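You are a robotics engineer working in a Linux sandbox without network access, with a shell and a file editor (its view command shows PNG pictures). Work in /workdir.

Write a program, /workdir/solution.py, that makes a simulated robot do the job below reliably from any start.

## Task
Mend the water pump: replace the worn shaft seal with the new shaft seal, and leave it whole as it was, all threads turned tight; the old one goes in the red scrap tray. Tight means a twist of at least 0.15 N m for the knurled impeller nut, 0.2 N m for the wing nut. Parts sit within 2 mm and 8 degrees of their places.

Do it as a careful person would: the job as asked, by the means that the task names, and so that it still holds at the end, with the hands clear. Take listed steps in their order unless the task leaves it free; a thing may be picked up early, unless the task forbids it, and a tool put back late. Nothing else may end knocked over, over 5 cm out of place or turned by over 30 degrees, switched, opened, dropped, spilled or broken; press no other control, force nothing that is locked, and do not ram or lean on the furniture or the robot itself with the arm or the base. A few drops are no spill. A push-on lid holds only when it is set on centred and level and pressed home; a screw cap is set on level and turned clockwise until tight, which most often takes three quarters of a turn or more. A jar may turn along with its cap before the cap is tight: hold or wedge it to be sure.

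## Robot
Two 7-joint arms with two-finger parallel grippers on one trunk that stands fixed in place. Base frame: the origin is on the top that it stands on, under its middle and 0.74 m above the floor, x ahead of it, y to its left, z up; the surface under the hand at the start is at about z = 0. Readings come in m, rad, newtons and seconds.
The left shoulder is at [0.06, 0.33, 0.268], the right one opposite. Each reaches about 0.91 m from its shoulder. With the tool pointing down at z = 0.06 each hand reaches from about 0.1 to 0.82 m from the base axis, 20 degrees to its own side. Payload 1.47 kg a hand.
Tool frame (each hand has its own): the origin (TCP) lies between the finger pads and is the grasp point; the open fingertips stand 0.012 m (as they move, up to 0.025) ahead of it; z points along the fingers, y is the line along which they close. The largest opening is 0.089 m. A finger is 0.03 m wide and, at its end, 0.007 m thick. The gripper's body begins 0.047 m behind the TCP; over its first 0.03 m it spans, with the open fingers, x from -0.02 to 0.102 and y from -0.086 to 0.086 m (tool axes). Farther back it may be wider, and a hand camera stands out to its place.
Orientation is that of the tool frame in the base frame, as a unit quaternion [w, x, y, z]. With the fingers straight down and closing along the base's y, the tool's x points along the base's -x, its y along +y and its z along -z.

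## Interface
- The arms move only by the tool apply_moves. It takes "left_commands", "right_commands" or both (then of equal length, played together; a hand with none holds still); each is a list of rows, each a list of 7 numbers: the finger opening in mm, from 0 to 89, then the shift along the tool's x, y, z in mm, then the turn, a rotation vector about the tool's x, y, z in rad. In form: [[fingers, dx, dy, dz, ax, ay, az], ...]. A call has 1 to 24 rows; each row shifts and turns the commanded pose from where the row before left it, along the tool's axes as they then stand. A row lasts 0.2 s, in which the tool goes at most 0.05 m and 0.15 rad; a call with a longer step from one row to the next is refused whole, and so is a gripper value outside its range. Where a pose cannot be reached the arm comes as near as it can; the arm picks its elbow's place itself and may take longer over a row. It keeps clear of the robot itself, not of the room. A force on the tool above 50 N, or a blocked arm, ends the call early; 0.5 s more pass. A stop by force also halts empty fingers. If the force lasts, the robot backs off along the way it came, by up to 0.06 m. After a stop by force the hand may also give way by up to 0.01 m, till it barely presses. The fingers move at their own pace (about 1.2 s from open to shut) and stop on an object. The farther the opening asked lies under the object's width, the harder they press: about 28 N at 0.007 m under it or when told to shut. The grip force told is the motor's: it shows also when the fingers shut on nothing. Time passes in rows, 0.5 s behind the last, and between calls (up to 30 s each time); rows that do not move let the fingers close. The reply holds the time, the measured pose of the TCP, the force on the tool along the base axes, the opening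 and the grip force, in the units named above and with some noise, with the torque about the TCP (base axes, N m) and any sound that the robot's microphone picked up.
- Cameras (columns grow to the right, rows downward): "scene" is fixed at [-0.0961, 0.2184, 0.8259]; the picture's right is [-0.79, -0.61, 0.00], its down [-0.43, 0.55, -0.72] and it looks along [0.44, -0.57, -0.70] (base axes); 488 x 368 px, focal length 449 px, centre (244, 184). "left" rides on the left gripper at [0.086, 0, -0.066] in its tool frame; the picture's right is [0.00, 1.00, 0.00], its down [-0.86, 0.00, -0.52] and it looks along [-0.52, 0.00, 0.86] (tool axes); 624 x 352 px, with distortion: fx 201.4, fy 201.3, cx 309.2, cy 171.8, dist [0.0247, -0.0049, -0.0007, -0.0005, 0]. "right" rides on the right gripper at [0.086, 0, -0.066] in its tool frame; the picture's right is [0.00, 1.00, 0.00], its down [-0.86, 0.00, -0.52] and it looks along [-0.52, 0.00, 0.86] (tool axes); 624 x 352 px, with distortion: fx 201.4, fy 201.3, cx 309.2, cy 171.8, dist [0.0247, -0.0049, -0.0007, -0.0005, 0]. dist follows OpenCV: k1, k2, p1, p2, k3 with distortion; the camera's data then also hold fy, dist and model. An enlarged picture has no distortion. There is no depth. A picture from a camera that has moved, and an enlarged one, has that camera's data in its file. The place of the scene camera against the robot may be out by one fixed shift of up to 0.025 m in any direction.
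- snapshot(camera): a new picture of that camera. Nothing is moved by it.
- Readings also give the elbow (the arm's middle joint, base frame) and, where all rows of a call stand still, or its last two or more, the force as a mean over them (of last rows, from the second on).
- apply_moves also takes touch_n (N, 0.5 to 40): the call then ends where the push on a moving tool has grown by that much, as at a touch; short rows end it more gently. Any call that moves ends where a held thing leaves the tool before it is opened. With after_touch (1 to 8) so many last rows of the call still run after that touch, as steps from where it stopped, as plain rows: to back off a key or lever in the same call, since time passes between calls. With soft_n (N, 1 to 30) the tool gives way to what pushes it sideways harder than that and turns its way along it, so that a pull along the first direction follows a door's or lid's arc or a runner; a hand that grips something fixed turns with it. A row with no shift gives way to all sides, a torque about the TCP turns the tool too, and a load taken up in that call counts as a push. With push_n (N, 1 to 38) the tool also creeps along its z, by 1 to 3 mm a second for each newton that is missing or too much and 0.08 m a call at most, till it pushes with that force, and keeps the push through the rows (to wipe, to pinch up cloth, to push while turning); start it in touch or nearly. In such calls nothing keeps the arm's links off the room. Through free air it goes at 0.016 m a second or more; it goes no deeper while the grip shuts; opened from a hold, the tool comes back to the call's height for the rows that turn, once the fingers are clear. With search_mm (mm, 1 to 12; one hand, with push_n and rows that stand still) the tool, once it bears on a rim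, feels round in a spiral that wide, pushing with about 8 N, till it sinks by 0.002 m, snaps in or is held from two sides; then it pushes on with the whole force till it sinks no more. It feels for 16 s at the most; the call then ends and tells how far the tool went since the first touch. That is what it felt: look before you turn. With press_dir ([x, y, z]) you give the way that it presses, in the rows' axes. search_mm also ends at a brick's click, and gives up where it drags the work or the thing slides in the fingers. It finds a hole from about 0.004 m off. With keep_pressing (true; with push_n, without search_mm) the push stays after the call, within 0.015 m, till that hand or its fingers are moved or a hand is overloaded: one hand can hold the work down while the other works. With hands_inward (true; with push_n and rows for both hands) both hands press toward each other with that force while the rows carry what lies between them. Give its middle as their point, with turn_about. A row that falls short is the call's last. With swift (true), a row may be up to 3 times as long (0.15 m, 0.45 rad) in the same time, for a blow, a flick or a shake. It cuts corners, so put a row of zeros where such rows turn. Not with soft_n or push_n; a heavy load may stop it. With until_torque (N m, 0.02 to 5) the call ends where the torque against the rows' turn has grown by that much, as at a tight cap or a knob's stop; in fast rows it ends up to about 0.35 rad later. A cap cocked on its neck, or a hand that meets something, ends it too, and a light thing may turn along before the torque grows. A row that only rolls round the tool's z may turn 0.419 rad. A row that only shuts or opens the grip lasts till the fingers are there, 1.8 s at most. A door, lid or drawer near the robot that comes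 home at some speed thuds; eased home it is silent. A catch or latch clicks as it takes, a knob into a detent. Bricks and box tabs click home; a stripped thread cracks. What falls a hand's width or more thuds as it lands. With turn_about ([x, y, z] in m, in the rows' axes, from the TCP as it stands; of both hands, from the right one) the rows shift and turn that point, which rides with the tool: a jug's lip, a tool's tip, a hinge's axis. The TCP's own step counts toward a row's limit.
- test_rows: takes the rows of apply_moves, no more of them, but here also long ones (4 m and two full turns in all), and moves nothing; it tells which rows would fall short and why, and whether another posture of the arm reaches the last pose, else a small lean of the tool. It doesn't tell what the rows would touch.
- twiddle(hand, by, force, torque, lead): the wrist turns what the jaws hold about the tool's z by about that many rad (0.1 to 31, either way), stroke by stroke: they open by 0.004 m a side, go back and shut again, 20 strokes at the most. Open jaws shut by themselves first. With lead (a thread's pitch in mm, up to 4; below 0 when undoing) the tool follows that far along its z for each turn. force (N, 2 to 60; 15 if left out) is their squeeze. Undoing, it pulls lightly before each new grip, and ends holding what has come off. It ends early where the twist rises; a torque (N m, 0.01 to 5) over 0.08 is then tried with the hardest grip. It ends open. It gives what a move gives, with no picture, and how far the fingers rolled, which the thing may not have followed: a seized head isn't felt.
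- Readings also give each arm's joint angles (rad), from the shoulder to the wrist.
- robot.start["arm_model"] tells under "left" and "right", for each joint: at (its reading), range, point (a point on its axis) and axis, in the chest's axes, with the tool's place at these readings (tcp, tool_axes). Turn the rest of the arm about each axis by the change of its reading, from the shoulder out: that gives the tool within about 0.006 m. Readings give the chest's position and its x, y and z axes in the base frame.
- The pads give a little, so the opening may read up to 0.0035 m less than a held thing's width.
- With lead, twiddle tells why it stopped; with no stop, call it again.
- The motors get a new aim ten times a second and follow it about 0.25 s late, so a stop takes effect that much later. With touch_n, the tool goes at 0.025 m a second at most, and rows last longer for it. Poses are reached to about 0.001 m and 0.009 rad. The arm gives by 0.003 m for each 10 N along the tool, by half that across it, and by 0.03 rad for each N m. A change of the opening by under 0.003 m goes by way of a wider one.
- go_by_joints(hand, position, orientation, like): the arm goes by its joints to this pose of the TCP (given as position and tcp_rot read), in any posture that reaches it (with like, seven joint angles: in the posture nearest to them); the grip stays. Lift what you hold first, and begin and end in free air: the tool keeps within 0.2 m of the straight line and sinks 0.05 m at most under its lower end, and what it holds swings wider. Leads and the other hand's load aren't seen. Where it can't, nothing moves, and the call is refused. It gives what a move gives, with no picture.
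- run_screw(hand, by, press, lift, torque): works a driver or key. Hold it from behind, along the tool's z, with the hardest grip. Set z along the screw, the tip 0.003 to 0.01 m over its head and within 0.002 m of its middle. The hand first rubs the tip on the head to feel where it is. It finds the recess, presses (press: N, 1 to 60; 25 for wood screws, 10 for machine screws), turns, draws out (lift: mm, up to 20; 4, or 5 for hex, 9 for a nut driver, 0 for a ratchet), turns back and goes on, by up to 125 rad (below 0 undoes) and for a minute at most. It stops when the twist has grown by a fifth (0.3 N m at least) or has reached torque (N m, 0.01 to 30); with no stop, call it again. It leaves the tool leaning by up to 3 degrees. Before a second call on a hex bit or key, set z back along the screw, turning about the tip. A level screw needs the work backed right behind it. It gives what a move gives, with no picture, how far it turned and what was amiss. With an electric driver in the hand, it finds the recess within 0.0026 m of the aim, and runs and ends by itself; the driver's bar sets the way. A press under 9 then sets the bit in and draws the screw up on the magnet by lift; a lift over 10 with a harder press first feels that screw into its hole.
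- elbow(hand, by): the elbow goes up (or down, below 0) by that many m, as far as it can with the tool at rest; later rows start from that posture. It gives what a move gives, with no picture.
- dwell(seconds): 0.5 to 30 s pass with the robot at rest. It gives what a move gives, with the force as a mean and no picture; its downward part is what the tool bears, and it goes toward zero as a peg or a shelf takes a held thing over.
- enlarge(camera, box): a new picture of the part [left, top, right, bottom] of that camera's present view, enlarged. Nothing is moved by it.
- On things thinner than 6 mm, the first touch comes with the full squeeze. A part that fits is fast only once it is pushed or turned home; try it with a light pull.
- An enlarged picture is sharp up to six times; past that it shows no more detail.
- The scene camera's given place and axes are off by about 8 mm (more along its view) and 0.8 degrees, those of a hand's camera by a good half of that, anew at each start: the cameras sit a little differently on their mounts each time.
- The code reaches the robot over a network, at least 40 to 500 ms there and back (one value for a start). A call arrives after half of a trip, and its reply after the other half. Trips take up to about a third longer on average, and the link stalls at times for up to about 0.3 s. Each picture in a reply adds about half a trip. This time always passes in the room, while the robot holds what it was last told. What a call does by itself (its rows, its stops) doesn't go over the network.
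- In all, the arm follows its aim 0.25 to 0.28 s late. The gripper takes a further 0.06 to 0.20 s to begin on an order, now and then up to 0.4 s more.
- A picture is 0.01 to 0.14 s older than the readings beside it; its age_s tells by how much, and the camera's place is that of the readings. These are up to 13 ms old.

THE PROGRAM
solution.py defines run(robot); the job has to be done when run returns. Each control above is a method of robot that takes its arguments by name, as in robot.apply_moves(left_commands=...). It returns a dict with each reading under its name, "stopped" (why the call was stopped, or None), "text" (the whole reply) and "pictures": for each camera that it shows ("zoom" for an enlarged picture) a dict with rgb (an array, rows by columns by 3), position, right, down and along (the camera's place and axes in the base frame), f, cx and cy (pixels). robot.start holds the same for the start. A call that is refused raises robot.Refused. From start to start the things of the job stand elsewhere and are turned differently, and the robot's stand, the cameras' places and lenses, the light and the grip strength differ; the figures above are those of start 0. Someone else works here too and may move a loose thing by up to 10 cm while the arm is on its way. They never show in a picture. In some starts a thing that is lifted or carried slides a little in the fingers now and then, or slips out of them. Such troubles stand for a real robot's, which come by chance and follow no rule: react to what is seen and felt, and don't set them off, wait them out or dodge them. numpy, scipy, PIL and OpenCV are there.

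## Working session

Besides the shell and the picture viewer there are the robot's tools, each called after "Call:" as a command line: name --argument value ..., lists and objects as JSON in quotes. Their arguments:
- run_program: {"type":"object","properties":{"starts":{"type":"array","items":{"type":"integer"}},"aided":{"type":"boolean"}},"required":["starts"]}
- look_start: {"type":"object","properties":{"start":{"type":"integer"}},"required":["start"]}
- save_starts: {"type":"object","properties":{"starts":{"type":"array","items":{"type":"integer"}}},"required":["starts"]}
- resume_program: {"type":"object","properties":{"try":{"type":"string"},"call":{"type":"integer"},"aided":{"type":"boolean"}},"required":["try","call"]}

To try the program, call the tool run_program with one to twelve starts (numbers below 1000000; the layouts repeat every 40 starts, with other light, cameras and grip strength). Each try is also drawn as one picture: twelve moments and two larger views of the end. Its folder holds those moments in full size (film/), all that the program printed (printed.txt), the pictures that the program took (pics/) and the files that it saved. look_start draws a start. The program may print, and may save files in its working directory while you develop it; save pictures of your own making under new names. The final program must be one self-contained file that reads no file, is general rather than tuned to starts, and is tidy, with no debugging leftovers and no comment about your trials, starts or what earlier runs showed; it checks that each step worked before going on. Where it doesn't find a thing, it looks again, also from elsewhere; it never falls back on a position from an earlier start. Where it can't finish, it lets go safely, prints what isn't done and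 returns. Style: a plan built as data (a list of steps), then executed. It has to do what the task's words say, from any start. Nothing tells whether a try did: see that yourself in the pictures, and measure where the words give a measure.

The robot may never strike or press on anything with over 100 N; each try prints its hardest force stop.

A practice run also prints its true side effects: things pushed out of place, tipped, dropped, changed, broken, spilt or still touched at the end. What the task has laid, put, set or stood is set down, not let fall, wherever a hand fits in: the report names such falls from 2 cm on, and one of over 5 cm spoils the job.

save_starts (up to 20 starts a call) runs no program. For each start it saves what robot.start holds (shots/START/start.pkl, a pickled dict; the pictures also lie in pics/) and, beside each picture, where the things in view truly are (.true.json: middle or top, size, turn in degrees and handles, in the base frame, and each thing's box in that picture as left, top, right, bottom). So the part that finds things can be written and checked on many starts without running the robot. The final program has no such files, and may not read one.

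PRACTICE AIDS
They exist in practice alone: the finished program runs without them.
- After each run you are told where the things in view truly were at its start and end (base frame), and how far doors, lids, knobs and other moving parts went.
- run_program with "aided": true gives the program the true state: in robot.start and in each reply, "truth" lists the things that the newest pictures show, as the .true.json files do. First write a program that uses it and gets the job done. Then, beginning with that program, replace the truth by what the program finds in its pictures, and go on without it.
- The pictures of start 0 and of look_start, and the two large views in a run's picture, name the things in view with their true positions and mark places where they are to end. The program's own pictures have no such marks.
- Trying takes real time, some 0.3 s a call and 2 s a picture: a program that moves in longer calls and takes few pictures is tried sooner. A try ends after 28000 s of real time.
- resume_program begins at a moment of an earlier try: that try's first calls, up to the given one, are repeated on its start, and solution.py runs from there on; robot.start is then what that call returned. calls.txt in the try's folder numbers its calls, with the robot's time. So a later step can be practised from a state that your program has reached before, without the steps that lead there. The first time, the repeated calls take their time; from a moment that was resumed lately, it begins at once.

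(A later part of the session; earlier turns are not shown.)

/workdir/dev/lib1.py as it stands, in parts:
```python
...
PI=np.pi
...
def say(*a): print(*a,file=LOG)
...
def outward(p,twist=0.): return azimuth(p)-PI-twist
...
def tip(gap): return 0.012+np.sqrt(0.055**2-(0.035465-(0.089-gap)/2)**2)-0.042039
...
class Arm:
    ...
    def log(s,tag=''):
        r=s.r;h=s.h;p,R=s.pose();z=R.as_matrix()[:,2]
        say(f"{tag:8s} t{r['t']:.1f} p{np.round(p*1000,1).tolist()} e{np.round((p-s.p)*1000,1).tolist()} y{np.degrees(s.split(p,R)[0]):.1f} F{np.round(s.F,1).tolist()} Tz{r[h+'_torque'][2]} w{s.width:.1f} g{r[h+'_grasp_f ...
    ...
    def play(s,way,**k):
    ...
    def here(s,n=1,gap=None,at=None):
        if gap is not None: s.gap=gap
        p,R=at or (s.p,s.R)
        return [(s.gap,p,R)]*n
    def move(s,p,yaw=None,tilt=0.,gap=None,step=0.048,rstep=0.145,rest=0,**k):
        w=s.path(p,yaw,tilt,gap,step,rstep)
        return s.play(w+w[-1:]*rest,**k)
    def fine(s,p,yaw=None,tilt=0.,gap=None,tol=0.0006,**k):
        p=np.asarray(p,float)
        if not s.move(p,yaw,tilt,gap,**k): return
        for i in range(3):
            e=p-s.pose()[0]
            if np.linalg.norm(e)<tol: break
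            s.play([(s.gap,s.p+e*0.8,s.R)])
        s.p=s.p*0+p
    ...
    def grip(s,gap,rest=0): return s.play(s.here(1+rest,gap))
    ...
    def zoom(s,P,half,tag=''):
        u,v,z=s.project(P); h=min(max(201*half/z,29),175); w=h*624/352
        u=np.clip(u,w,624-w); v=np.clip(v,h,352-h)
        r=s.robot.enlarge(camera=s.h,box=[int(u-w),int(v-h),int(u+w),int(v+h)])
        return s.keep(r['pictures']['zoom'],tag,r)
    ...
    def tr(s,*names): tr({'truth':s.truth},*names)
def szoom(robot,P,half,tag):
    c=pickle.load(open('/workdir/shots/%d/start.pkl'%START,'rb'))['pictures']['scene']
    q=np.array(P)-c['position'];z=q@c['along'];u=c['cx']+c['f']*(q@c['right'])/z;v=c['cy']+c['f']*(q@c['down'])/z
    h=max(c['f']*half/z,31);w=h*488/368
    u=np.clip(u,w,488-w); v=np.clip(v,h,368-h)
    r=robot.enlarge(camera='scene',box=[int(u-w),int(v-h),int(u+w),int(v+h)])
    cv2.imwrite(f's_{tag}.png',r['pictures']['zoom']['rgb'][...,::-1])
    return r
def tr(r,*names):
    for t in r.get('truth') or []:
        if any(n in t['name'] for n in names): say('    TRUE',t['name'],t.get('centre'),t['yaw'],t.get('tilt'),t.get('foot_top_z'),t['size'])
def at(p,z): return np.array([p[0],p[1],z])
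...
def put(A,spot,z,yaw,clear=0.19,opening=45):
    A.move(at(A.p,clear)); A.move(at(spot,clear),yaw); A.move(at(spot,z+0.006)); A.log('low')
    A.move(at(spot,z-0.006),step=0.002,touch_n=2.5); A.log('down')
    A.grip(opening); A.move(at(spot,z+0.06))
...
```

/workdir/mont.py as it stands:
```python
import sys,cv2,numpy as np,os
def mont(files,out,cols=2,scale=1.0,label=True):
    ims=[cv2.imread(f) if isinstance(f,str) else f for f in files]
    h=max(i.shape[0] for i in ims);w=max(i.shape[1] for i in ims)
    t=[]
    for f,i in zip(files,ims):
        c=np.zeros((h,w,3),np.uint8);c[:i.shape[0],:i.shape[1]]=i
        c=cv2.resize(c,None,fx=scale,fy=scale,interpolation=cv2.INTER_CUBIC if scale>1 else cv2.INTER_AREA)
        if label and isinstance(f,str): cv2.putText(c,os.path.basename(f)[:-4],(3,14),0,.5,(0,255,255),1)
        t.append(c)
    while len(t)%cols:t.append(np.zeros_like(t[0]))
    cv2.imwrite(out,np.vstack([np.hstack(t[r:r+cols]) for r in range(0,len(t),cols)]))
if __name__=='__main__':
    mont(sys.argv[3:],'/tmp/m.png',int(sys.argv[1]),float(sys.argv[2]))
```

```bash
cd /workdir && cat dev/lib1.py
```

```text
import numpy as np, cv2, pickle
from scipy.spatial.transform import Rotation as Rot
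PI=np.pi
LOG=open('log.txt','w',buffering=1)
def say(*a): print(*a,file=LOG)
FLIP=Rot.from_quat([0,1,0,0])
SH=np.array([0.06,-0.33,0])
def wrap(a): return (a+PI)%(2*PI)-PI
def azimuth(p): return np.arctan2(p[1]-SH[1],p[0]-SH[0])
def orient(yaw,tilt=0.): return Rot.from_euler('z',yaw)*FLIP*Rot.from_euler('y',-tilt)
def outward(p,twist=0.): return azimuth(p)-PI-twist
def unwrap(p,yaw): return outward(p)+wrap(yaw-outward(p))
def tip(gap): return 0.012+np.sqrt(0.055**2-(0.035465-(0.089-gap)/2)**2)-0.042039
def extra(r):
    skip=('t:','left_','right_','chest','right joints','left joints')
    return ' | '.join(l for l in r['text'].split('\n') if not l.startswith(skip))
class Short(Exception): pass
class Arm:
    def __init__(s,robot,h='right'):
        s.robot=robot;s.h=h;s.r=robot.start;s.gap=89;s.shots=[];s.sync()
    def pose(s):
        w,x,y,z=s.r[s.h+'_tcp_rot']
        return np.array(s.r[s.h+'_position']),Rot.from_quat([x,y,z,w])
    def sync(s): s.p,s.R=s.pose()
    def split(s,p,R):
        x=R.as_matrix()[:,1]
        yaw=unwrap(p,np.arctan2(x[1],x[0])-PI/2)
        return yaw,(Rot.from_euler('z',-yaw)*R)
    @property
    def yaw(s): return s.split(s.p,s.R)[0]
    @property
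    def F(s): return np.array(s.r.get(s.h+'_mean force',s.r[s.h+'_force']))
    @property
    def width(s): return s.r[s.h+'_finger_gap']*1000
    def log(s,tag=''):
        r=s.r;h=s.h;p,R=s.pose();z=R.as_matrix()[:,2]
        say(f"{tag:8s} t{r['t']:.1f} p{np.round(p*1000,1).tolist()} e{np.round((p-s.p)*1000,1).tolist()} y{np.degrees(s.split(p,R)[0]):.1f} F{np.round(s.F,1).tolist()} Tz{r[h+'_torque'][2]} w{s.width:.1f} g{r[h+'_grasp_force']:.0f} J3 {r[h+'_joint angles'][2]:.2f} {extra(r)[:150]}")
    def path(s,p,yaw=None,tilt=0.,gap=None,step=0.048,rstep=0.145,start=None):
        p0,R0=start or (s.p,s.R)
        if gap is not None: s.gap=gap
        y0,l0=s.split(p0,R0)
        y1=y0 if yaw is None else unwrap(p,yaw)
        dl=(l0.inv()*orient(0,tilt)).as_rotvec()
        d=np.asarray(p,float)-p0
        n=int(np.ceil(max(np.linalg.norm(d)/step,(abs(y1-y0)+np.linalg.norm(dl))/rstep,1e-6)))
        return [(s.gap,p0+d*k/n,Rot.from_euler('z',y0+(y1-y0)*k/n)*l0*Rot.from_rotvec(dl*k/n)) for k in range(1,n+1)]
    def play(s,way,**k):
        for i in range(0,len(way),24):
            rows=[];p,R=s.p,s.R
            for g,q,Q in way[i:i+24]:
                v=(R.inv()*Q).as_rotvec(); v[np.abs(v)<1e-7]=0
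                d=R.inv().apply(q-p)*1000; d[np.abs(d)<1e-5]=0
                rows.append([float(g),*map(float,d),*map(float,v)]);p,R=q,Q
            s.r=s.robot.apply_moves(**{s.h+'_commands':rows},**k)
            if 'out of reach' in s.r['text']:
                s.sync(); s.log('SHORT'); raise Short(s.r['text'])
            if s.r['stopped'] and 'passed its limit' in s.r['stopped']:
                s.sync(); s.log('HIT'); raise Short(s.r['stopped'])
            if s.r['stopped'] or any(o in k for o in('push_n','soft_n')):
                s.sync()
                if s.r['stopped']: return False
            else: s.p,s.R=p,R
        return True
    def here(s,n=1,gap=None,at=None):
        if gap is not None: s.gap=gap
        p,R=at or (s.p,s.R)
        return [(s.gap,p,R)]*n
    def move(s,p,yaw=None,tilt=0.,gap=None,step=0.048,rstep=0.145,rest=0,**k):
        w=s.path(p,yaw,tilt,gap,step,rstep)
        return s.play(w+w[-1:]*rest,**k)
    def fine(s,p,yaw=None,tilt=0.,gap=None,tol=0.0006,**k):
        p=np.asarray(p,float)
        if not s.move(p,yaw,tilt,gap,**k): return
        for i in range(3):
            e=p-s.pose()[0]
            if np.linalg.norm(e)<tol: break
            s.play([(s.gap,s.p+e*0.8,s.R)])
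        s.p=s.p*0+p
    def roll(s,ang,dz=0.,at=None,step=0.41):
        p,R=at or (s.p,s.R); n=int(np.ceil(abs(ang)/step))
        return [(s.gap,p+R.apply([0,0,-dz*k/n]),R*Rot.from_euler('z',-ang*k/n)) for k in range(1,n+1)]
    def grip(s,gap,rest=0): return s.play(s.here(1+rest,gap))
    def posture(s,p,twist=0.):
        R=orient(outward(p,twist));q=R.as_quat()
        s.r=s.robot.go_by_joints(hand=s.h,position=list(map(float,p)),orientation=list(map(float,[q[3],*q[:3]])),like=[float(azimuth(p)),-0.5,0,2.2,0,1.3,float(twist)])
        s.p,s.R=np.array(p,float),R
    def project(s,P):
        p,R=s.pose()
        q=R.inv().apply(np.array(P)-p)-[0.086,0,-0.066]
        x,y,z=q[1],q@[-0.856,0,-0.517],q@[-0.517,0,0.856]
        return 309.2+201.4*x/z,171.8+201.4*y/z,z
    def zoom(s,P,half,tag=''):
        u,v,z=s.project(P); h=min(max(201*half/z,29),175); w=h*624/352
        u=np.clip(u,w,624-w); v=np.clip(v,h,352-h)
        r=s.robot.enlarge(camera=s.h,box=[int(u-w),int(v-h),int(u+w),int(v+h)])
        return s.keep(r['pictures']['zoom'],tag,r)
    def snap(s,tag=''):
        r=s.robot.snapshot(camera=s.h)
        return s.keep(r['pictures'][s.h],tag,r)
    def keep(s,pic,tag,r):
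        s.shots.append(dict(pic=pic,tag=tag,pose=(s.r[s.h+'_position'],s.r[s.h+'_tcp_rot']),truth=r.get('truth')))
        cv2.imwrite(f'{s.h[0]}{len(s.shots):02d}_{tag}.png',pic['rgb'][...,::-1])
        pickle.dump(s.shots,open(s.h+'_shots.pkl','wb'))
        s.truth=r.get('truth')
        return pic
    def tr(s,*names): tr({'truth':s.truth},*names)
def szoom(robot,P,half,tag):
    c=pickle.load(open('/workdir/shots/%d/start.pkl'%START,'rb'))['pictures']['scene']
    q=np.array(P)-c['position'];z=q@c['along'];u=c['cx']+c['f']*(q@c['right'])/z;v=c['cy']+c['f']*(q@c['down'])/z
    h=max(c['f']*half/z,31);w=h*488/368
    u=np.clip(u,w,488-w); v=np.clip(v,h,368-h)
    r=robot.enlarge(camera='scene',box=[int(u-w),int(v-h),int(u+w),int(v+h)])
    cv2.imwrite(f's_{tag}.png',r['pictures']['zoom']['rgb'][...,::-1])
    return r
def tr(r,*names):
    for t in r.get('truth') or []:
        if any(n in t['name'] for n in names): say('    TRUE',t['name'],t.get('centre'),t['yaw'],t.get('tilt'),t.get('foot_top_z'),t['size'])
def at(p,z): return np.array([p[0],p[1],z])
def unscrew(A,c,z,stroke,opening,pitch,first):
    """gripped at yaw A.yaw"""
    total=0;ang=first
    for i in range(20):
        w=A.roll(ang,dz=pitch*ang/(2*PI)+0.002); A.play(w+w[-1:]*3); total+=ang; A.log('undo%.2f'%(total/2/PI))
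        if A.F[2]>-2.5:
            A.play(A.path(A.p+[0,0,0.002])+A.here(3,at=(A.p+[0,0,0.002],A.R))); A.log('  pull')
            if A.F[2]>-2.5: return total
        w=A.here(1,opening)+A.roll(-stroke,dz=z+pitch*total/(2*PI)-A.p[2])
        A.play(w+A.here(1,0,at=w[-1][1:])); ang=stroke
def put(A,spot,z,yaw,clear=0.19,opening=45):
    A.move(at(A.p,clear)); A.move(at(spot,clear),yaw); A.move(at(spot,z+0.006)); A.log('low')
    A.move(at(spot,z-0.006),step=0.002,touch_n=2.5); A.log('down')
    A.grip(opening); A.move(at(spot,z+0.06))
def view(A,P,height,half,tag,yaw=None):
    yaw=outward(P) if yaw is None else yaw
    A.move(at(P,height)+orient(yaw).apply([-0.08,0,0]),yaw,rest=1); return A.zoom(P,half,tag)
def which(robot):
    d=pickle.load(open('/workdir/dev/startid.pkl','rb'))
    return min(d,key=lambda s:np.linalg.norm(np.array(d[s])-robot.start['left_position']))
UP=[0,0,-1]
def unscrew(A,c,z,stroke,opening,pitch,first,V=0):
    total=0;ang=first
    opt=[{},dict(push_n=3,press_dir=UP),dict(push_n=3,press_dir=UP,soft_n=2),dict(soft_n=2)][V]
    for i in range(20):
        z0=A.pose()[0][2]
        w=A.roll(ang,dz=pitch*ang/(2*PI)+(0 if 'push_n' in opt else 0.002)); A.play(w+w[-1:]*2,**opt); total+=ang; A.log('undo%.2f'%(total/2/PI))
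        if A.pose()[0][2]>z0+0.006: return total
        if A.F[2]>-1.5:
            p,R=A.p,A.R
            A.play(A.here(4),push_n=5,press_dir=UP); A.log('  pull')
            if A.pose()[0][2]>z0+0.006: return total
        goal=at(c,z+pitch*total/(2*PI))
        w=A.here(1,opening)+A.roll(-stroke,dz=goal[2]-A.p[2])
        A.play(w); A.log('   back')
        A.play([(opening,A.p+goal-A.pose()[0],orient(A.yaw))]+A.here(1,0,at=(A.p+goal-A.pose()[0],orient(A.yaw)))); A.p=goal; A.log('   grip'); ang=stroke
    raise Exception('stuck')
```

```bash
cd /workdir && cat dev/e7.py && cat dev/vis0.py && cat dev/c1.py
```

```text
START=3
def run(robot):
    A=Arm(robot); A.gap=30; V=1
    P=np.array([0.203,-0.07,0])
    A.zoom(at(A.p,0.01),0.03,'wing'); A.tr('wing','body')
    A.move(at(A.p,0.19))
    A.move(at(P,0.19),-PI,gap=60); A.fine(at(P,0.165)); A.zoom(at(P,0.13),0.05,'precover'); A.tr('cover')
    A.fine(at(P,0.143)); A.grip(0); A.log('cover')
    A.move(at(P,0.15),step=0.002,touch_n=10,rest=3); A.log('lifted')
    A.move(at(P,0.195),rest=3); A.log('lifted'); A.snap('coverheld'); A.tr('cover')
    szoom(robot,at(P,0.125),0.06,'coverup')
    spot=P+[-0.03,0.27,0]
    put(A,spot,0.143-0.096,-PI/2,clear=0.195,opening=55)
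    view(A,at(spot,0.02),0.18,0.06,'cover'); A.tr('cover')
    view(A,at(P,0.104),0.18,0.05,'open')
    szoom(robot,at(P,0.1),0.05,'open')
    A.move(at(P,0.17),outward(P,2.6),gap=34); A.zoom(at(P,0.104),0.035,'open2'); A.tr('impeller','seal')
    A.fine(at(P,0.131)); A.grip(0); A.log('knurl')
    n=unscrew(A,P,0.131,5.2,32,0.001,5.2,V)
    A.zoom(A.p+[0,0,-0.025],0.025,'held'); A.tr('impeller','seal')
    spot=P+[0.08,0.2,0]
    put(A,spot,0.027,outward(spot),opening=34)
    A.zoom(at(spot,0.01),0.025,'knurl'); A.tr('knurl')
    A.move(at(A.p,0.18))
    view(A,at(P,0.104),0.17,0.04,'imp'); A.tr('impeller','seal')
    szoom(robot,at(P,0.1),0.04,'imp')
    A.move(at(P,0.17),-PI/2,gap=80); A.zoom(at(P,0.1),0.035,'imp2')
    A.fine(at(P,0.0975+tip(0.064))); A.grip(0); A.log('imp')
    A.move(at(P,0.13),step=0.002,touch_n=10,rest=3); A.log('lifted')
    A.move(at(P,0.165),rest=3); A.log('lifted'); A.zoom(A.p-[0,0,0.02],0.04,'impheld'); A.tr('impeller','seal')
    szoom(robot,at(P,0.12),0.045,'impup')
    spot=P+[0.09,0.29,0]
    put(A,spot,0.0975+tip(0.064)-0.088,outward(spot),opening=80)
    view(A,at(spot,0.01),0.10,0.04,'impdown'); A.tr('impeller')
    A.move(at(A.p,0.18))
    view(A,at(P,0.09),0.17,0.04,'seal'); A.tr('seal')
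    szoom(robot,at(P,0.1),0.04,'seal')
    A.move(at(P,0.15),-PI,gap=36); A.zoom(at(P,0.09),0.03,'seal2')
import numpy as np, cv2, pickle
from scipy.spatial.transform import Rotation as Rot
from scipy.optimize import least_squares
PI=np.pi
NOM=np.array([[0,1,0],[-0.856,0,-0.517],[-0.517,0,0.856]]).T
class View:
    def __init__(s,pic,pose=None,usetcp=False):
        s.rgb=pic['rgb']; s.f=pic['f']; s.fy=pic.get('fy',pic['f']); s.c=np.array([pic['cx'],pic['cy']])
        s.dist=pic.get('dist'); s.t=np.array(pic['position']); s.R=Rot.from_matrix(np.array([pic['right'],pic['down'],pic['along']]).T).as_matrix()
        if usetcp: s.t=np.array(pose[0])+s.R@np.linalg.inv(NOM)@[0.086,0,-0.066]
        s.img=cv2.GaussianBlur(s.rgb.astype(np.float32),(0,0),0.8)
    def cam(s,m): return s.t+s.R@m[:3], s.R@Rot.from_rotvec(m[3:]).as_matrix()
    def project(s,P,m):
        t,R=s.cam(m); q=(P-t)@R; x,y=q[...,0]/q[...,2],q[...,1]/q[...,2]
        if s.dist is not None:
            k1,k2,p1,p2,k3=s.dist; r=x*x+y*y; k=1+r*(k1+r*(k2+r*k3))
            x,y=x*k+2*p1*x*y+p2*(r+2*x*x), y*k+p1*(r+2*y*y)+2*p2*x*y
        return np.stack([x*s.f,y*s.fy],-1)+s.c-0.5
    def sample(s,uv):
        return cv2.remap(s.img,uv[...,0].astype(np.float32),uv[...,1].astype(np.float32),cv2.INTER_LINEAR,borderMode=cv2.BORDER_REPLICATE)
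    def inside(s,uv,b=3): return (uv[...,0]>b)&(uv[...,1]>b)&(uv[...,0]<s.rgb.shape[1]-1-b)&(uv[...,1]<s.rgb.shape[0]-1-b)
def ring(c,r,a): return np.array(c)+r*np.stack([np.cos(a),np.sin(a),0*a],-1)
def edges(v,m,c,r,w,n=90):
    a=np.arange(n)*2*PI/n
    p=v.project(ring(c,r,a),m); t=v.project(ring(c,r,a+.01),m)-p; t/=np.linalg.norm(t,axis=1)[:,None]; nr=np.stack([t[:,1],-t[:,0]],1)
    sc=v.f/((np.array(c)-v.t)@v.R[:,2]); W=max(w*sc,2.5)
    d=np.arange(-W,W+.01,0.5)
    I=sum(v.sample(p[:,None]+nr[:,None]*d[None,:,None]+t[:,None]*k) for k in(-1.5,0,1.5))/3
    g=np.linalg.norm(np.gradient(I,axis=1),axis=2)
    i=np.clip(np.argmax(g*np.exp(-.5*(d/W)**2),1),1,len(d)-2); k=np.arange(n)
    g0,g1,g2=g[k,i-1],g[k,i],g[k,i+1]
    ok=(g1>=g0)&(g1>=g2)&(g1>1.5)&v.inside(p,W)
    off=d[i]+0.25*(g0-g2)/np.minimum(g0-2*g1+g2,-1e-6)
    return a[ok],(p+nr*off[:,None])[ok],nr[ok],sc
def draw(v,m,circles,scale=1):
    im=cv2.resize(v.rgb[...,::-1],None,fx=scale,fy=scale,interpolation=cv2.INTER_CUBIC)
    for c,r in circles:
        for u in v.project(ring(c,r,np.arange(48)*2*PI/48),m):
            if abs(u).max()<5000: cv2.circle(im,tuple(np.round(((u+.5)*scale-.5)*8).astype(int)),6,(0,0,255),-1,cv2.LINE_AA,3)
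    return im
def polar(v,m,c,rmax):
    a=np.arange(180)*2*PI/180; r=np.arange(0,rmax,0.00005)
    P=np.array(c)+r[None,:,None]*np.stack([np.cos(a),np.sin(a),0*a],-1)[:,None]
    uv=v.project(P,m); return r,v.sample(uv),v.inside(uv)
import sys; sys.path.insert(0,'dev'); sys.path.insert(0,'.')
from vis0 import *
from mont import mont
S=pickle.load(open('runs/005_start1/right_shots.pkl','rb'))
# hand-picked points: knurled nut centre, +y stud, -y stud
pts={0:[(322,134),(510,134),(135,136)],1:[(321,135),(512,134),(130,136)],2:[(320,134),None,(320,305)],3:[(320,136),(321,308),None][::1],4:[None,(477,39),(206,268)],5:[None,(436,268),(167,42)],6:[None,(337,133),None],7:[None,None,(339,134)]}
pts[2]=[(320,134),None,(320,305)];pts[3]=[(320,136),None,None]
for tcp in (False,True):
    V=[View(s['pic'],s['pose'],tcp) for s in S]
    def res(x):
        o=[]
        for i,v in enumerate(V):
            for k,u in enumerate(pts[i]):
                if u is None: continue
                P=np.array([x[6],x[7]+[0,.062,-.062][k],[0.114,0.119,0.119][k]])
                o+=list(v.project(P,x[:6])-u)
        return np.r_[o,x[:3]/0.005,x[3:6]/0.01]
    x=least_squares(res,[0,0,0,0,0,0,.203,-.07],loss='soft_l1',x_scale=0.01).x
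    def circ(x): return [((x[6],x[7],0.136),x[8]),((x[6],x[7],0.116),x[9])]+[((x[6]+s*x[12],x[7]+s*x[13],x[11]),x[10]) for s in(1,-1)]
    x=np.r_[x,0.0155,0.011,0.007,0.118,0,0.062]
    for w in (.0015,.001,.0006,.0004):
        E=[(v,k,edges(v,x[:6],c,r,w)) for v in V for k,(c,r) in enumerate(circ(x))]
        def res(x):
            C=circ(x)
            return np.concatenate([((v.project(ring(*C[k],a),x[:6])-p)*n).sum(1)/sc*1000 for v,k,(a,p,n,sc) in E])
        r=least_squares(res,x,loss='cauchy',f_scale=.15,x_scale=0.01);x=r.x
    print(tcp,np.round(x[:3]*1000,2),np.round(np.degrees(x[3:6]),2),np.round(x[6:]*1000,2),np.median(abs(r.fun)),r.cost/len(r.fun))
    if not tcp:
        pickle.dump(x,open('/tmp/cal1.pkl','wb'))
        for i in (0,1,6):
          for z in ((0.136,0.111) if i<6 else (0.118,)):
            rr,I,ok=polar(V[i],x[:6],(x[6],x[7]+(0.062 if i==6 else 0),z),0.05 if i<6 else .012)
            g=np.linalg.norm(np.gradient(I,axis=1),axis=2); g=np.nanmedian(np.where(ok,g,np.nan),0)
            print(i,z,[(round(rr[k]*1000,2),round(float(g[k]),1)) for k in range(1,len(g)-1) if g[k]>g[k-1] and g[k]>=g[k+1] and g[k]>.8])
```

```bash
cd /workdir && ls runs/013_start3 runs/013_start3/pics | head -80; tail -5 runs/013_start3/calls.txt; python3 mont.py 3 0.8 runs/013_start3/r0[5-9]*.png runs/013_start3/r1[0-4]*.png
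```

```text
runs/013_start3:
calls.txt
film
film.png
log.txt
pics
printed.txt
r01_wing.png
r02_precover.png
r03_coverheld.png
r04_cover.png
r05_open.png
r06_open2.png
r07_held.png
r08_knurl.png
r09_imp.png
r10_imp2.png
r11_impheld.png
r12_impdown.png
r13_seal.png
r14_seal2.png
right_shots.pkl
s_coverup.png
s_imp.png
s_impup.png
s_open.png
s_seal.png
solution.py

runs/013_start3/pics:
150_zoom.json
150_zoom.png
157_zoom.json
157_zoom.png
164_right.json
164_right.png
165_zoom.json
165_zoom.png
174_zoom.json
174_zoom.png
176_zoom.json
176_zoom.png
177_zoom.json
177_zoom.png
179_zoom.json
179_zoom.png
211_zoom.json
211_zoom.png
219_zoom.json
219_zoom.png
222_zoom.json
222_zoom.png
223_zoom.json
223_zoom.png
225_zoom.json
225_zoom.png
232_zoom.json
232_zoom.png
233_zoom.json
233_zoom.png
242_zoom.json
242_zoom.png
245_zoom.json
245_zoom.png
246_zoom.json
246_zoom.png
248_zoom.json
248_zoom.png
203 414.2 s apply_moves
204 414.4 s enlarge
205 414.8 s enlarge
206 417.2 s apply_moves
207 417.4 s enlarge
```

View /tmp/m.png

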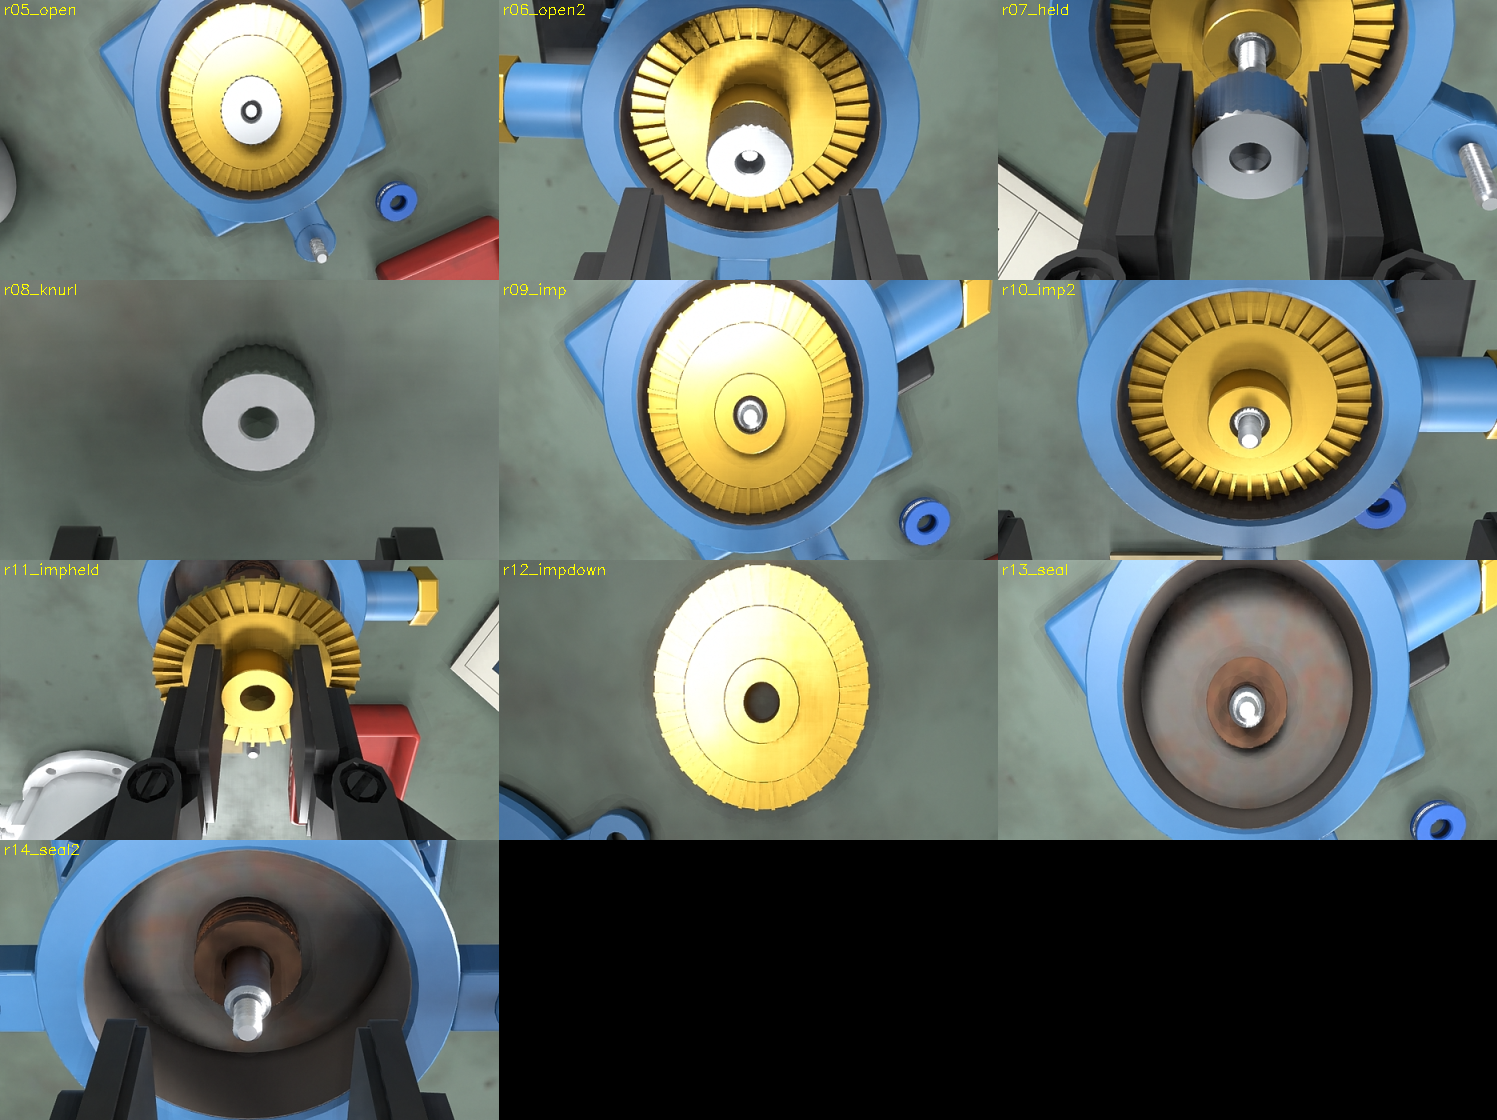

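```bash
cd /workdir && cat > dev/e8.py <<'EOF'
START=3
def where(A,name):
    for t in A.truth or []:
        if name in t['name']: return np.array(t['centre'])
def run(robot):
    A=Arm(robot); A.gap=34
    P=np.array([0.203,-0.07,0])
    A.zoom(at(P,0.09),0.03,'seal'); A.tr('seal','body')
    zs=0.078+tip(0.025)
    A.fine(at(P,0.125),gap=34); A.log('above')
    A.move(at(P,zs),step=0.005,touch_n=5); A.log('down'); A.grip(0); A.log('seal')
    A.zoom(at(P,0.088),0.025,'sealgrip')
    for k in range(1,9):
        A.move(at(P,zs+0.002*k),rest=2); A.log('pull')
    A.move(at(P,0.175),rest=2); A.log('up'); A.zoom(A.p-[0,0,0.02],0.025,'held'); A.tr('seal','body')
    spot=np.array([0.278,-0.27,0])
    put(A,spot,zs-0.076+0.004,outward(spot),clear=0.175,opening=36)
    A.zoom(at(spot,0.01),0.06,'tray'); A.tr('seal')
    N=np.array([0.263,-0.172,0])
    A.move(at(A.p,0.12)); A.move(at(N,0.12),outward(N),gap=40); A.zoom(at(N,0.01),0.04,'new'); A.tr('seal')
    szoom(robot,at(N,0.01),0.03,'new')
    A.move(at(N,0.06)); A.zoom(at(N,0.01),0.02,'new2')
    A.fine(at(N,0.04)); A.move(at(N,0.002+tip(0.025))); A.grip(0); A.log('new')
    A.move(at(N,0.175)); A.zoom(A.p-[0,0,0.02],0.025,'newheld'); A.tr('seal')
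    A.move(at(P,0.175),outward(P)); A.fine(at(P,0.147)); A.zoom(A.p-[0,0,0.025],0.025,'newover'); A.tr('seal')
    A.move(at(P,0.1),step=0.004,touch_n=3); A.log('touch'); A.zoom(A.p-[0,0,0.025],0.025,'newtouch'); A.tr('seal')
    A.play(A.here(8),push_n=12,search_mm=3); A.log('search'); say(A.r['text']); A.zoom(A.p-[0,0,0.025],0.025,'newin'); A.tr('seal','body')
    A.play(A.here(8),push_n=25); A.log('push'); A.zoom(A.p-[0,0,0.025],0.025,'newin'); A.tr('seal','body')
    A.grip(34); A.move(at(P,0.15)); A.zoom(at(P,0.09),0.03,'seal3'); A.tr('seal','body')
    # impeller
    I=np.array([0.297,0.221,0])
    A.move(at(P,0.18)); A.move(at(I,0.18),outward(I)); A.move(at(I,0.08),gap=36); A.zoom(at(I,0.01),0.04,'imp'); A.tr('impeller')
    I=where(A,'pump impeller') if where(A,'pump impeller') is not None else I
    say(A.truth)
    A.fine(at(I,0.05)); A.move(at(I,0.0335)); A.grip(0); A.log('imp')
    A.move(at(I,0.175)); A.move(at(P,0.175),-PI/2); A.fine(at(P,0.152)); A.zoom(A.p-[0,0,0.025],0.04,'impover'); A.tr('impeller')
    A.move(at(P,0.118),step=0.004,touch_n=3); A.log('touch'); A.zoom(A.p-[0,0,0.025],0.04,'imptouch'); A.tr('impeller')
    A.play(A.here(8),push_n=10,search_mm=3); A.log('search'); say(A.r['text']); A.zoom(A.p-[0,0,0.025],0.04,'impin'); A.tr('impeller','body')
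    A.grip(34); A.move(at(P,0.15)); A.zoom(at(P,0.09),0.04,'imp3'); A.tr('impeller','body')
EOF
cat dev/lib1.py dev/e8.py > solution.py; python3 - <<'EOF'
import pickle
S=pickle.load(open('/workdir/runs/013_start3/right_shots.pkl','rb'))
for t in S[11]['truth']+S[12]['truth']: print(t)
EOF
```

```text
{'name': 'new shaft seal', 'centre': [0.263, -0.172, 0.006], 'size': [0.025, 0.025, 0.012], 'yaw': -42.0, 'tilt': 0, 'foot_top_z': [0.0, 0.012]}
{'name': 'brass impeller', 'centre': [0.297, 0.221, 0.008], 'size': [0.066, 0.066, 0.016], 'yaw': -116.0, 'tilt': 0, 'foot_top_z': [0.0, 0.016]}
{'name': 'pump cover', 'centre': [0.174, 0.202, 0.02], 'size': [0.143, 0.09, 0.04], 'yaw': 0.0, 'tilt': 0, 'foot_top_z': [0.0, 0.04]}
{'name': 'knurled impeller nut', 'centre': [0.283, 0.129, 0.006], 'size': [0.022, 0.022, 0.012], 'yaw': -13.0, 'tilt': 0, 'foot_top_z': [0.0, 0.012]}
{'name': 'wing nut', 'centre': [0.153, 0.1, 0.01], 'size': [0.027, 0.024, 0.02], 'yaw': -142.0, 'tilt': 0, 'foot_top_z': [0.0, 0.02]}
{'name': 'wing nut', 'centre': [0.218, 0.094, 0.01], 'size': [0.027, 0.024, 0.02], 'yaw': -140.0, 'tilt': 0, 'foot_top_z': [0.0, 0.02]}
{'name': 'red scrap tray', 'top': [0.278, -0.27, 0.004], 'size': [0.1, 0.08], 'yaw': -90.0}
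{'name': 'fuse cover', 'centre': [0.188, 0.325, 0.015], 'size': [0.039, 0.029, 0.03], 'yaw': -90.0, 'tilt': 0, 'foot_top_z': [0.0, 0.03]}
{'name': 'water pump body', 'centre': [0.208, -0.069, 0.06], 'size': [0.143, 0.139, 0.119], 'yaw': -90.0, 'tilt': 0, 'foot_top_z': [0.0, 0.119]}
{'name': 'three-eared end shield', 'centre': [0.297, 0.385, 0.014], 'size': [0.098, 0.089, 0.028], 'yaw': -90.0, 'tilt': 0, 'foot_top_z': [0.0, 0.028]}
{'name': 'leaflet', 'centre': [0.506, -0.012, 0.133], 'size': [0.42, 0.193, 0.265], 'yaw': -110.0, 'tilt': 0, 'foot_top_z': [0.0, 0.265]}
{'name': 'small wound stator', 'centre': [0.183, 0.415, 0.019], 'size': [0.06, 0.06, 0.038], 'yaw': -90.0, 'tilt': 0, 'foot_top_z': [0.0, 0.038]}
{'name': 'seal card', 'centre': [0.163, -0.24, 0.002], 'size': [0.06, 0.06, 0.003], 'yaw': -90.0, 'tilt': 0, 'foot_top_z': [0.0, 0.003]}
{'name': 'scrap tray', 'centre': [0.278, -0.27, 0.016], 'size': [0.11, 0.09, 0.032], 'yaw': -90.0, 'tilt': 0, 'foot_top_z': [0.0, 0.032]}
{'name': 'ventilator frame', 'centre': [0.243, 0.57, 0.033], 'size': [0.17, 0.15, 0.066], 'yaw': -90.0, 'tilt': 0, 'foot_top_z': [0.0, 0.067]}
{'name': 'leaflet', 'centre': [0.577, 0.57, 0.133], 'size': [0.42, 0.193, 0.265], 'yaw': -90.0, 'tilt': 0, 'foot_top_z': [0.0, 0.265]}
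{'name': 'new shaft seal', 'centre': [0.263, -0.172, 0.006], 'size': [0.025, 0.025, 0.012], 'yaw': -42.0, 'tilt': 0, 'foot_top_z': [0.0, 0.012]}
{'name': 'brass impeller', 'centre': [0.297, 0.221, 0.008], 'size': [0.066, 0.066, 0.016], 'yaw': -116.0, 'tilt': 0, 'foot_top_z': [0.0, 0.016]}
{'name': 'pump cover', 'centre': [0.174, 0.202, 0.02], 'size': [0.143, 0.09, 0.04], 'yaw': 0.0, 'tilt': 0, 'foot_top_z': [0.0, 0.04]}
{'name': 'knurled impeller nut', 'centre': [0.283, 0.129, 0.006], 'size': [0.022, 0.022, 0.012], 'yaw': -13.0, 'tilt': 0, 'foot_top_z': [0.0, 0.012]}
{'name': 'wing nut', 'centre': [0.153, 0.1, 0.01], 'size': [0.027, 0.024, 0.02], 'yaw': -142.0, 'tilt': 0, 'foot_top_z': [0.0, 0.02]}
{'name': 'wing nut', 'centre': [0.218, 0.094, 0.01], 'size': [0.027, 0.024, 0.02], 'yaw': -140.0, 'tilt': 0, 'foot_top_z': [0.0, 0.02]}
{'name': 'worn shaft seal', 'centre': [0.203, -0.069, 0.082], 'size': [0.025, 0.025, 0.012], 'yaw': -90.0, 'tilt': 0, 'foot_top_z': [0.076, 0.088]}
{'name': 'red scrap tray', 'top': [0.278, -0.27, 0.004], 'size': [0.1, 0.08], 'yaw': -90.0}
{'name': 'water pump body', 'centre': [0.208, -0.069, 0.06], 'size': [0.143, 0.139, 0.119], 'yaw': -90.0, 'tilt': 0, 'foot_top_z': [0.0, 0.119]}
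{'name': 'seal card', 'centre': [0.163, -0.24, 0.002], 'size': [0.06, 0.06, 0.003], 'yaw': -90.0, 'tilt': 0, 'foot_top_z': [0.0, 0.003]}
{'name': 'scrap tray', 'centre': [0.278, -0.27, 0.016], 'size': [0.11, 0.09, 0.032], 'yaw': -90.0, 'tilt': 0, 'foot_top_z': [0.0, 0.032]}
{'name': 'leaflet', 'centre': [0.506, -0.012, 0.133], 'size': [0.42, 0.193, 0.265], 'yaw': -110.0, 'tilt': 0, 'foot_top_z': [0.0, 0.265]}
{'name': 'creased slot liner', 'centre': [0.149, -0.492, 0.039], 'size': [0.02, 0.014, 0.05], 'yaw': -90.0, 'tilt': 0, 'foot_top_z': [0.014, 0.064]}
{'name': 'creased slot liner', 'centre': [0.195, -0.492, 0.039], 'size': [0.02, 0.014, 0.05], 'yaw': -90.0, 'tilt': 0, 'foot_top_z': [0.014, 0.064]}
{'name': 'creased slot liner', 'centre': [0.241, -0.492, 0.039], 'size': [0.02, 0.014, 0.05], 'yaw': -90.0, 'tilt': 0, 'foot_top_z': [0.014, 0.064]}
{'name': 'three-eared end shield', 'centre': [0.297, 0.385, 0.014], 'size': [0.098, 0.089, 0.028], 'yaw': -90.0, 'tilt': 0, 'foot_top_z': [0.0, 0.028]}
```

```bash
cd /workdir && sed -i "s/P=np.array(\[0.203,-0.07,0\])/P=np.array([0.203,-0.069,0])/; /I=where/d; /say(A.truth)/d" dev/e8.py && cat dev/lib1.py dev/e8.py > solution.py
```

```text
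(no output)
```

Call:
resume_program --try "013_start3" --call 207 --aided true

```text
start 3: the program ran to its end; ended at 503 s after 73 calls; force stops 0; side effects: none; picture: runs/014_start3/film.png
truly, at the start (base frame, m): new shaft seal middle [0.263, -0.172, 0.006], turned -42.0 degrees; brass impeller middle [0.203, -0.07, 0.096], turned -90.0 degrees; pump cover middle [0.203, -0.07, 0.116], turned -90.0 degrees; knurled impeller nut middle [0.203, -0.07, 0.11], turned -90.0 degrees; wing nut middle [0.203, -0.008, 0.12], turned -90.0 degrees; wing nut middle [0.203, -0.132, 0.12], turned -90.0 degrees; red scrap tray top [0.278, -0.27, 0.004], turned -90.0 degrees; creased slot liner middle [0.287, -0.492, 0.039], turned -90.0 degrees; creased slot liner middle [0.287, -0.548, 0.039], turned -90.0 degrees; creased slot liner middle [0.241, -0.492, 0.039], turned -90.0 degrees; creased slot liner middle [0.241, -0.548, 0.039], turned -90.0 degrees; creased slot liner middle [0.195, -0.492, 0.039], turned -90.0 degrees; creased slot liner middle [0.195, -0.548, 0.039], turned -90.0 degrees; liner rack middle [0.218, -0.52, 0.015], turned -90.0 degrees; leaflet middle [0.506, -0.012, 0.133], turned -110.0 degrees; water pump body middle [0.208, -0.07, 0.06], turned -90.0 degrees
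truly, at the end (base frame, m): brass impeller middle [0.203, -0.069, 0.096], turned -89.0 degrees; pump cover middle [0.174, 0.201, 0.02], turned 0.0 degrees; knurled impeller nut middle [0.283, 0.129, 0.006], turned -13.0 degrees; wing nut middle [0.153, 0.1, 0.01], turned -142.0 degrees; wing nut middle [0.218, 0.094, 0.01], turned -140.0 degrees; worn shaft seal middle [0.279, -0.27, 0.01], turned -70.0 degrees; red scrap tray top [0.278, -0.27, 0.004], turned -90.0 degrees; water pump body middle [0.208, -0.069, 0.06], turned -90.0 degrees; seal card middle [0.163, -0.24, 0.002], turned -90.0 degrees; scrap tray middle [0.278, -0.27, 0.016], turned -90.0 degrees; leaflet middle [0.506, -0.012, 0.133], turned -110.0 degrees; three-eared end shield middle [0.297, 0.385, 0.014], turned -90.0 degrees; fuse cover middle [0.188, 0.325, 0.015], turned -90.0 degrees; small wound stator middle [0.183, 0.415, 0.019], turned -90.0 degrees; leaflet middle [0.577, 0.57, 0.133], turned -90.0 degrees; creased slot liner middle [0.287, -0.492, 0.039], turned -90.0 degrees
```

```bash
cd /workdir; cat runs/014_start3/log.txt; python3 mont.py 3 0.8 runs/014_start3/r*.png
```

```text
    TRUE worn shaft seal [0.203, -0.07, 0.082] -85.0 0 [0.076, 0.088] [0.025, 0.025, 0.012]
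    TRUE water pump body [0.208, -0.069, 0.06] -90.0 0 [0.0, 0.119] [0.143, 0.139, 0.119]
above    t416.3 p[203.5, -69.0, 124.7] e[0.5, 0.0, -0.3] y-180.0 F[0.2, 0.3, -0.4] Tz-0.01 w34.1 g0 J3 0.26 
down     t418.0 p[203.2, -68.7, 102.4] e[0.2, 0.3, -0.5] y-180.0 F[-0.2, -0.7, -0.1] Tz-0.02 w34.1 g0 J3 0.27 
seal     t419.3 p[203.2, -69.0, 102.5] e[0.2, 0.0, -0.4] y-180.0 F[0.1, -1.1, 0.1] Tz0.02 w24.8 g28 J3 0.27 
pull     t421.0 p[203.1, -69.1, 104.4] e[0.1, -0.1, -0.5] y-180.0 F[0.1, -1.0, 0.3] Tz0.01 w24.8 g28 J3 0.27 
pull     t422.3 p[203.2, -69.5, 106.5] e[0.2, -0.5, -0.4] y-180.0 F[-2.1, -0.2, 0.0] Tz-0.01 w24.8 g28 J3 0.27 
pull     t423.6 p[203.4, -69.4, 108.5] e[0.4, -0.4, -0.4] y-180.0 F[-0.6, -0.1, -0.0] Tz0.0 w24.8 g28 J3 0.27 
pull     t424.9 p[203.4, -69.2, 110.4] e[0.4, -0.2, -0.5] y-180.0 F[-0.5, -0.2, 0.3] Tz0.01 w24.8 g28 J3 0.27 
pull     t426.2 p[203.3, -69.2, 112.5] e[0.3, -0.2, -0.4] y-180.0 F[-0.6, -0.5, -0.2] Tz0.04 w24.8 g28 J3 0.26 
pull     t427.5 p[203.4, -69.4, 114.4] e[0.4, -0.4, -0.5] y-180.0 F[0.4, -0.0, -0.2] Tz0.01 w24.8 g28 J3 0.26 
pull     t428.9 p[203.3, -69.3, 116.2] e[0.3, -0.3, -0.7] y-180.0 F[0.1, -0.1, -0.0] Tz0.01 w24.8 g28 J3 0.26 
pull     t430.2 p[203.5, -69.7, 117.7] e[0.5, -0.7, -1.2] y-179.9 F[-2.6, -0.2, -0.7] Tz0.0 w24.8 g28 J3 0.26 
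up       t431.7 p[203.2, -71.1, 175.2] e[0.2, -2.1, 0.2] y-180.0 F[-0.1, -0.2, 0.6] Tz0.01 w24.8 g28 J3 0.21 
    TRUE worn shaft seal [0.203, -0.071, 0.155] -86.0 0 [0.149, 0.161] [0.025, 0.025, 0.012]
    TRUE water pump body [0.208, -0.069, 0.06] -90.0 0 [0.0, 0.119] [0.143, 0.139, 0.119]
low      t436.1 p[279.7, -271.8, 37.0] e[1.7, -1.8, 0.1] y-164.4 F[-0.5, -0.2, -0.1] Tz0.02 w24.8 g28 J3 -0.39 
down     t437.8 p[279.6, -270.2, 30.3] e[0.0, 0.0, 0.0] y-164.4 F[-0.3, -0.3, 0.8] Tz-0.01 w24.8 g28 J3 -0.39 stopped in row 5 (right hand): the force on the tool changed by as much as was asked; the commanded pose now lies on the row's line, as far along as t
    TRUE new shaft seal [0.263, -0.172, 0.006] -42.0 0 [0.0, 0.012] [0.025, 0.025, 0.012]
    TRUE worn shaft seal [0.279, -0.27, 0.01] -70.0 0 [0.004, 0.016] [0.025, 0.025, 0.012]
    TRUE seal card [0.163, -0.24, 0.002] -90.0 0 [0.0, 0.003] [0.06, 0.06, 0.003]
    TRUE new shaft seal [0.263, -0.172, 0.006] -42.0 0 [0.0, 0.012] [0.025, 0.025, 0.012]
    TRUE worn shaft seal [0.279, -0.27, 0.01] -70.0 0 [0.004, 0.016] [0.025, 0.025, 0.012]
new      t450.8 p[263.8, -172.5, 25.3] e[0.8, -0.5, -1.6] y-142.2 F[0.2, 0.2, 0.2] Tz0.04 w24.9 g28 J3 -0.26 
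    TRUE new shaft seal [0.264, -0.174, 0.154] -42.0 0 [0.148, 0.161] [0.025, 0.025, 0.012]
    TRUE seal card [0.163, -0.24, 0.002] -90.0 0 [0.0, 0.003] [0.06, 0.06, 0.003]
    TRUE new shaft seal [0.203, -0.07, 0.127] -19.0 0 [0.121, 0.133] [0.025, 0.025, 0.012]
    TRUE seal card [0.163, -0.24, 0.002] -90.0 0 [0.0, 0.003] [0.06, 0.06, 0.003]
touch    t459.4 p[202.7, -69.3, 126.5] e[0.0, 0.0, 0.0] y-119.0 F[2.9, 0.4, -0.3] Tz0.02 w24.9 g28 J3 -0.04 stopped in row 8 (right hand): the force on the tool changed by as much as was asked; the commanded pose now lies on the row's line, as far along as t
    TRUE new shaft seal [0.203, -0.07, 0.107] -19.0 0 [0.101, 0.113] [0.025, 0.025, 0.012]
    TRUE seal card [0.163, -0.24, 0.002] -90.0 0 [0.0, 0.003] [0.06, 0.06, 0.003]
search   t467.8 p[203.6, -69.3, 101.3] e[0.0, 0.0, 0.0] y-118.4 F[0.9, 0.5, 5.4] Tz-0.02 w24.9 g27 J3 -0.04 the right tool went since the first touch: [0.0006, -0.0002, -0.0002] | stopped in row 8 (right hand): it sank and bears again, or is held from two si
t: 467.8
left_position: [0.3396, 0.3577, 0.3987]
left_tcp_rot: [0.0, 0.0, 1.0, 0.0]
left_force: [-0.5, 0.2, -0.2]
left_mean force: [0.06, 0.03, 0.01]
left_torque: [-0.02, 0.0, -0.01]
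left_finger_gap: 0.0888
left_grasp_force: 0.1
left_joint angles: [0.641, -0.728, -0.429, 2.089, -0.284, 1.728, -2.875]
left_elbow: [-0.0527, 0.4458, 0.519]
right_position: [0.2036, -0.0693, 0.1013]
right_tcp_rot: [-0.001, 0.859, 0.512, -0.001]
right_force: [-0.6, 0.1, 0.8]
right_mean force: [0.93, 0.46, 5.43]
right_torque: [-0.02, -0.02, -0.02]
right_finger_gap: 0.0249
right_grasp_force: 27.4
right_joint angles: [1.101, -0.377, -0.04, 2.817, -0.016, 0.7, 0.002]
right_elbow: [0.0348, -0.383, 0.5578]
right joints allow a turn about the tool's z of: [3.84, -3.84]
the right tool went since the first touch: [0.0006, -0.0002, -0.0002]
chest position: [-0.0001, -0.0001, 0.268]
chest axes: [[1.0, 0.0, 0.0], [0.0, 1.0, 0.0], [0.0, 0.0, 1.0]]
stopped in row 8 (right hand): it sank and bears again, or is held from two sides; the commanded pose is now the measured one
    TRUE new shaft seal [0.203, -0.07, 0.082] -19.0 0 [0.076, 0.088] [0.025, 0.025, 0.012]
    TRUE water pump body [0.208, -0.069, 0.06] -90.0 0 [0.0, 0.119] [0.143, 0.139, 0.119]
push     t470.4 p[203.9, -68.4, 101.3] e[0.0, 0.0, 0.0] y-118.5 F[-6.4, -10.0, 23.0] Tz-0.04 w24.9 g28 J3 -0.04 
    TRUE new shaft seal [0.203, -0.069, 0.082] -18.0 0 [0.076, 0.088] [0.025, 0.025, 0.012]
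    TRUE water pump body [0.208, -0.069, 0.06] -90.0 0 [0.0, 0.119] [0.143, 0.139, 0.119]
    TRUE new shaft seal [0.203, -0.069, 0.082] -18.0 0 [0.076, 0.088] [0.025, 0.025, 0.012]
    TRUE water pump body [0.208, -0.069, 0.06] -90.0 0 [0.0, 0.119] [0.143, 0.139, 0.119]
    TRUE brass impeller [0.292, 0.217, 0.008] -112.0 0 [0.0, 0.016] [0.066, 0.066, 0.016]
imp      t485.1 p[298.3, 221.4, 32.8] e[1.3, 0.4, -0.7] y-113.1 F[-0.1, -0.0, 0.2] Tz0.04 w21.8 g28 J3 0.03 
    TRUE brass impeller [0.202, -0.076, 0.127] -89.0 0 [0.119, 0.135] [0.066, 0.066, 0.016]
touch    t494.9 p[202.9, -68.6, 144.7] e[0.0, 0.0, 0.0] y-89.8 F[-0.3, 0.4, -1.1] Tz-0.03 w21.8 g28 J3 -0.02 stopped in row 4 (right hand): the force on the tool changed by as much as was asked; the commanded pose now lies on the row's line, as far along as t
    TRUE brass impeller [0.203, -0.075, 0.12] -89.0 0 [0.112, 0.128] [0.066, 0.066, 0.016]
search   t499.9 p[203.0, -63.7, 121.0] e[0.0, 0.0, 0.0] y-89.9 F[0.2, 0.6, 3.7] Tz-0.01 w21.8 g28 J3 -0.01 the right tool went since the first touch: [-0.0005, 0.0044, -0.024] | stopped in row 8 (right hand): it sank and bears again, or is held from two sid
t: 499.9
left_position: [0.3396, 0.3577, 0.3987]
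left_tcp_rot: [0.0, 0.0, 1.0, 0.0]
left_force: [-0.5, -0.4, 0.3]
left_mean force: [-0.05, 0.02, -0.09]
left_torque: [0.02, 0.03, 0.02]
left_finger_gap: 0.0888
left_grasp_force: 0.1
left_joint angles: [0.641, -0.728, -0.429, 2.089, -0.284, 1.728, -2.875]
left_elbow: [-0.0527, 0.4458, 0.519]
right_position: [0.203, -0.0637, 0.121]
right_tcp_rot: [-0.006, 0.707, 0.708, 0.005]
right_force: [-0.6, -0.6, 0.8]
right_mean force: [0.16, 0.56, 3.72]
right_torque: [0.0, -0.01, -0.01]
right_finger_gap: 0.0218
right_grasp_force: 28.3
right_joint angles: [1.087, -0.422, -0.014, 2.787, 0.005, 0.763, -0.503]
right_elbow: [0.0272, -0.3931, 0.5584]
right joints allow a turn about the tool's z of: [4.363, -3.316]
the right tool went since the first touch: [-0.0005, 0.0044, -0.024]
chest position: [-0.0001, -0.0001, 0.268]
chest axes: [[1.0, 0.0, 0.0], [0.0, 1.0, 0.0], [0.0, 0.0, 1.0]]
stopped in row 8 (right hand): it sank and bears again, or is held from two sides; the commanded pose is now the measured one
    TRUE brass impeller [0.203, -0.07, 0.096] -89.0 0 [0.088, 0.104] [0.066, 0.066, 0.016]
    TRUE water pump body [0.208, -0.069, 0.06] -90.0 0 [0.0, 0.119] [0.143, 0.139, 0.119]
    TRUE brass impeller [0.203, -0.069, 0.096] -89.0 0 [0.088, 0.104] [0.066, 0.066, 0.016]
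    TRUE water pump body [0.208, -0.069, 0.06] -90.0 0 [0.0, 0.119] [0.143, 0.139, 0.119]
```

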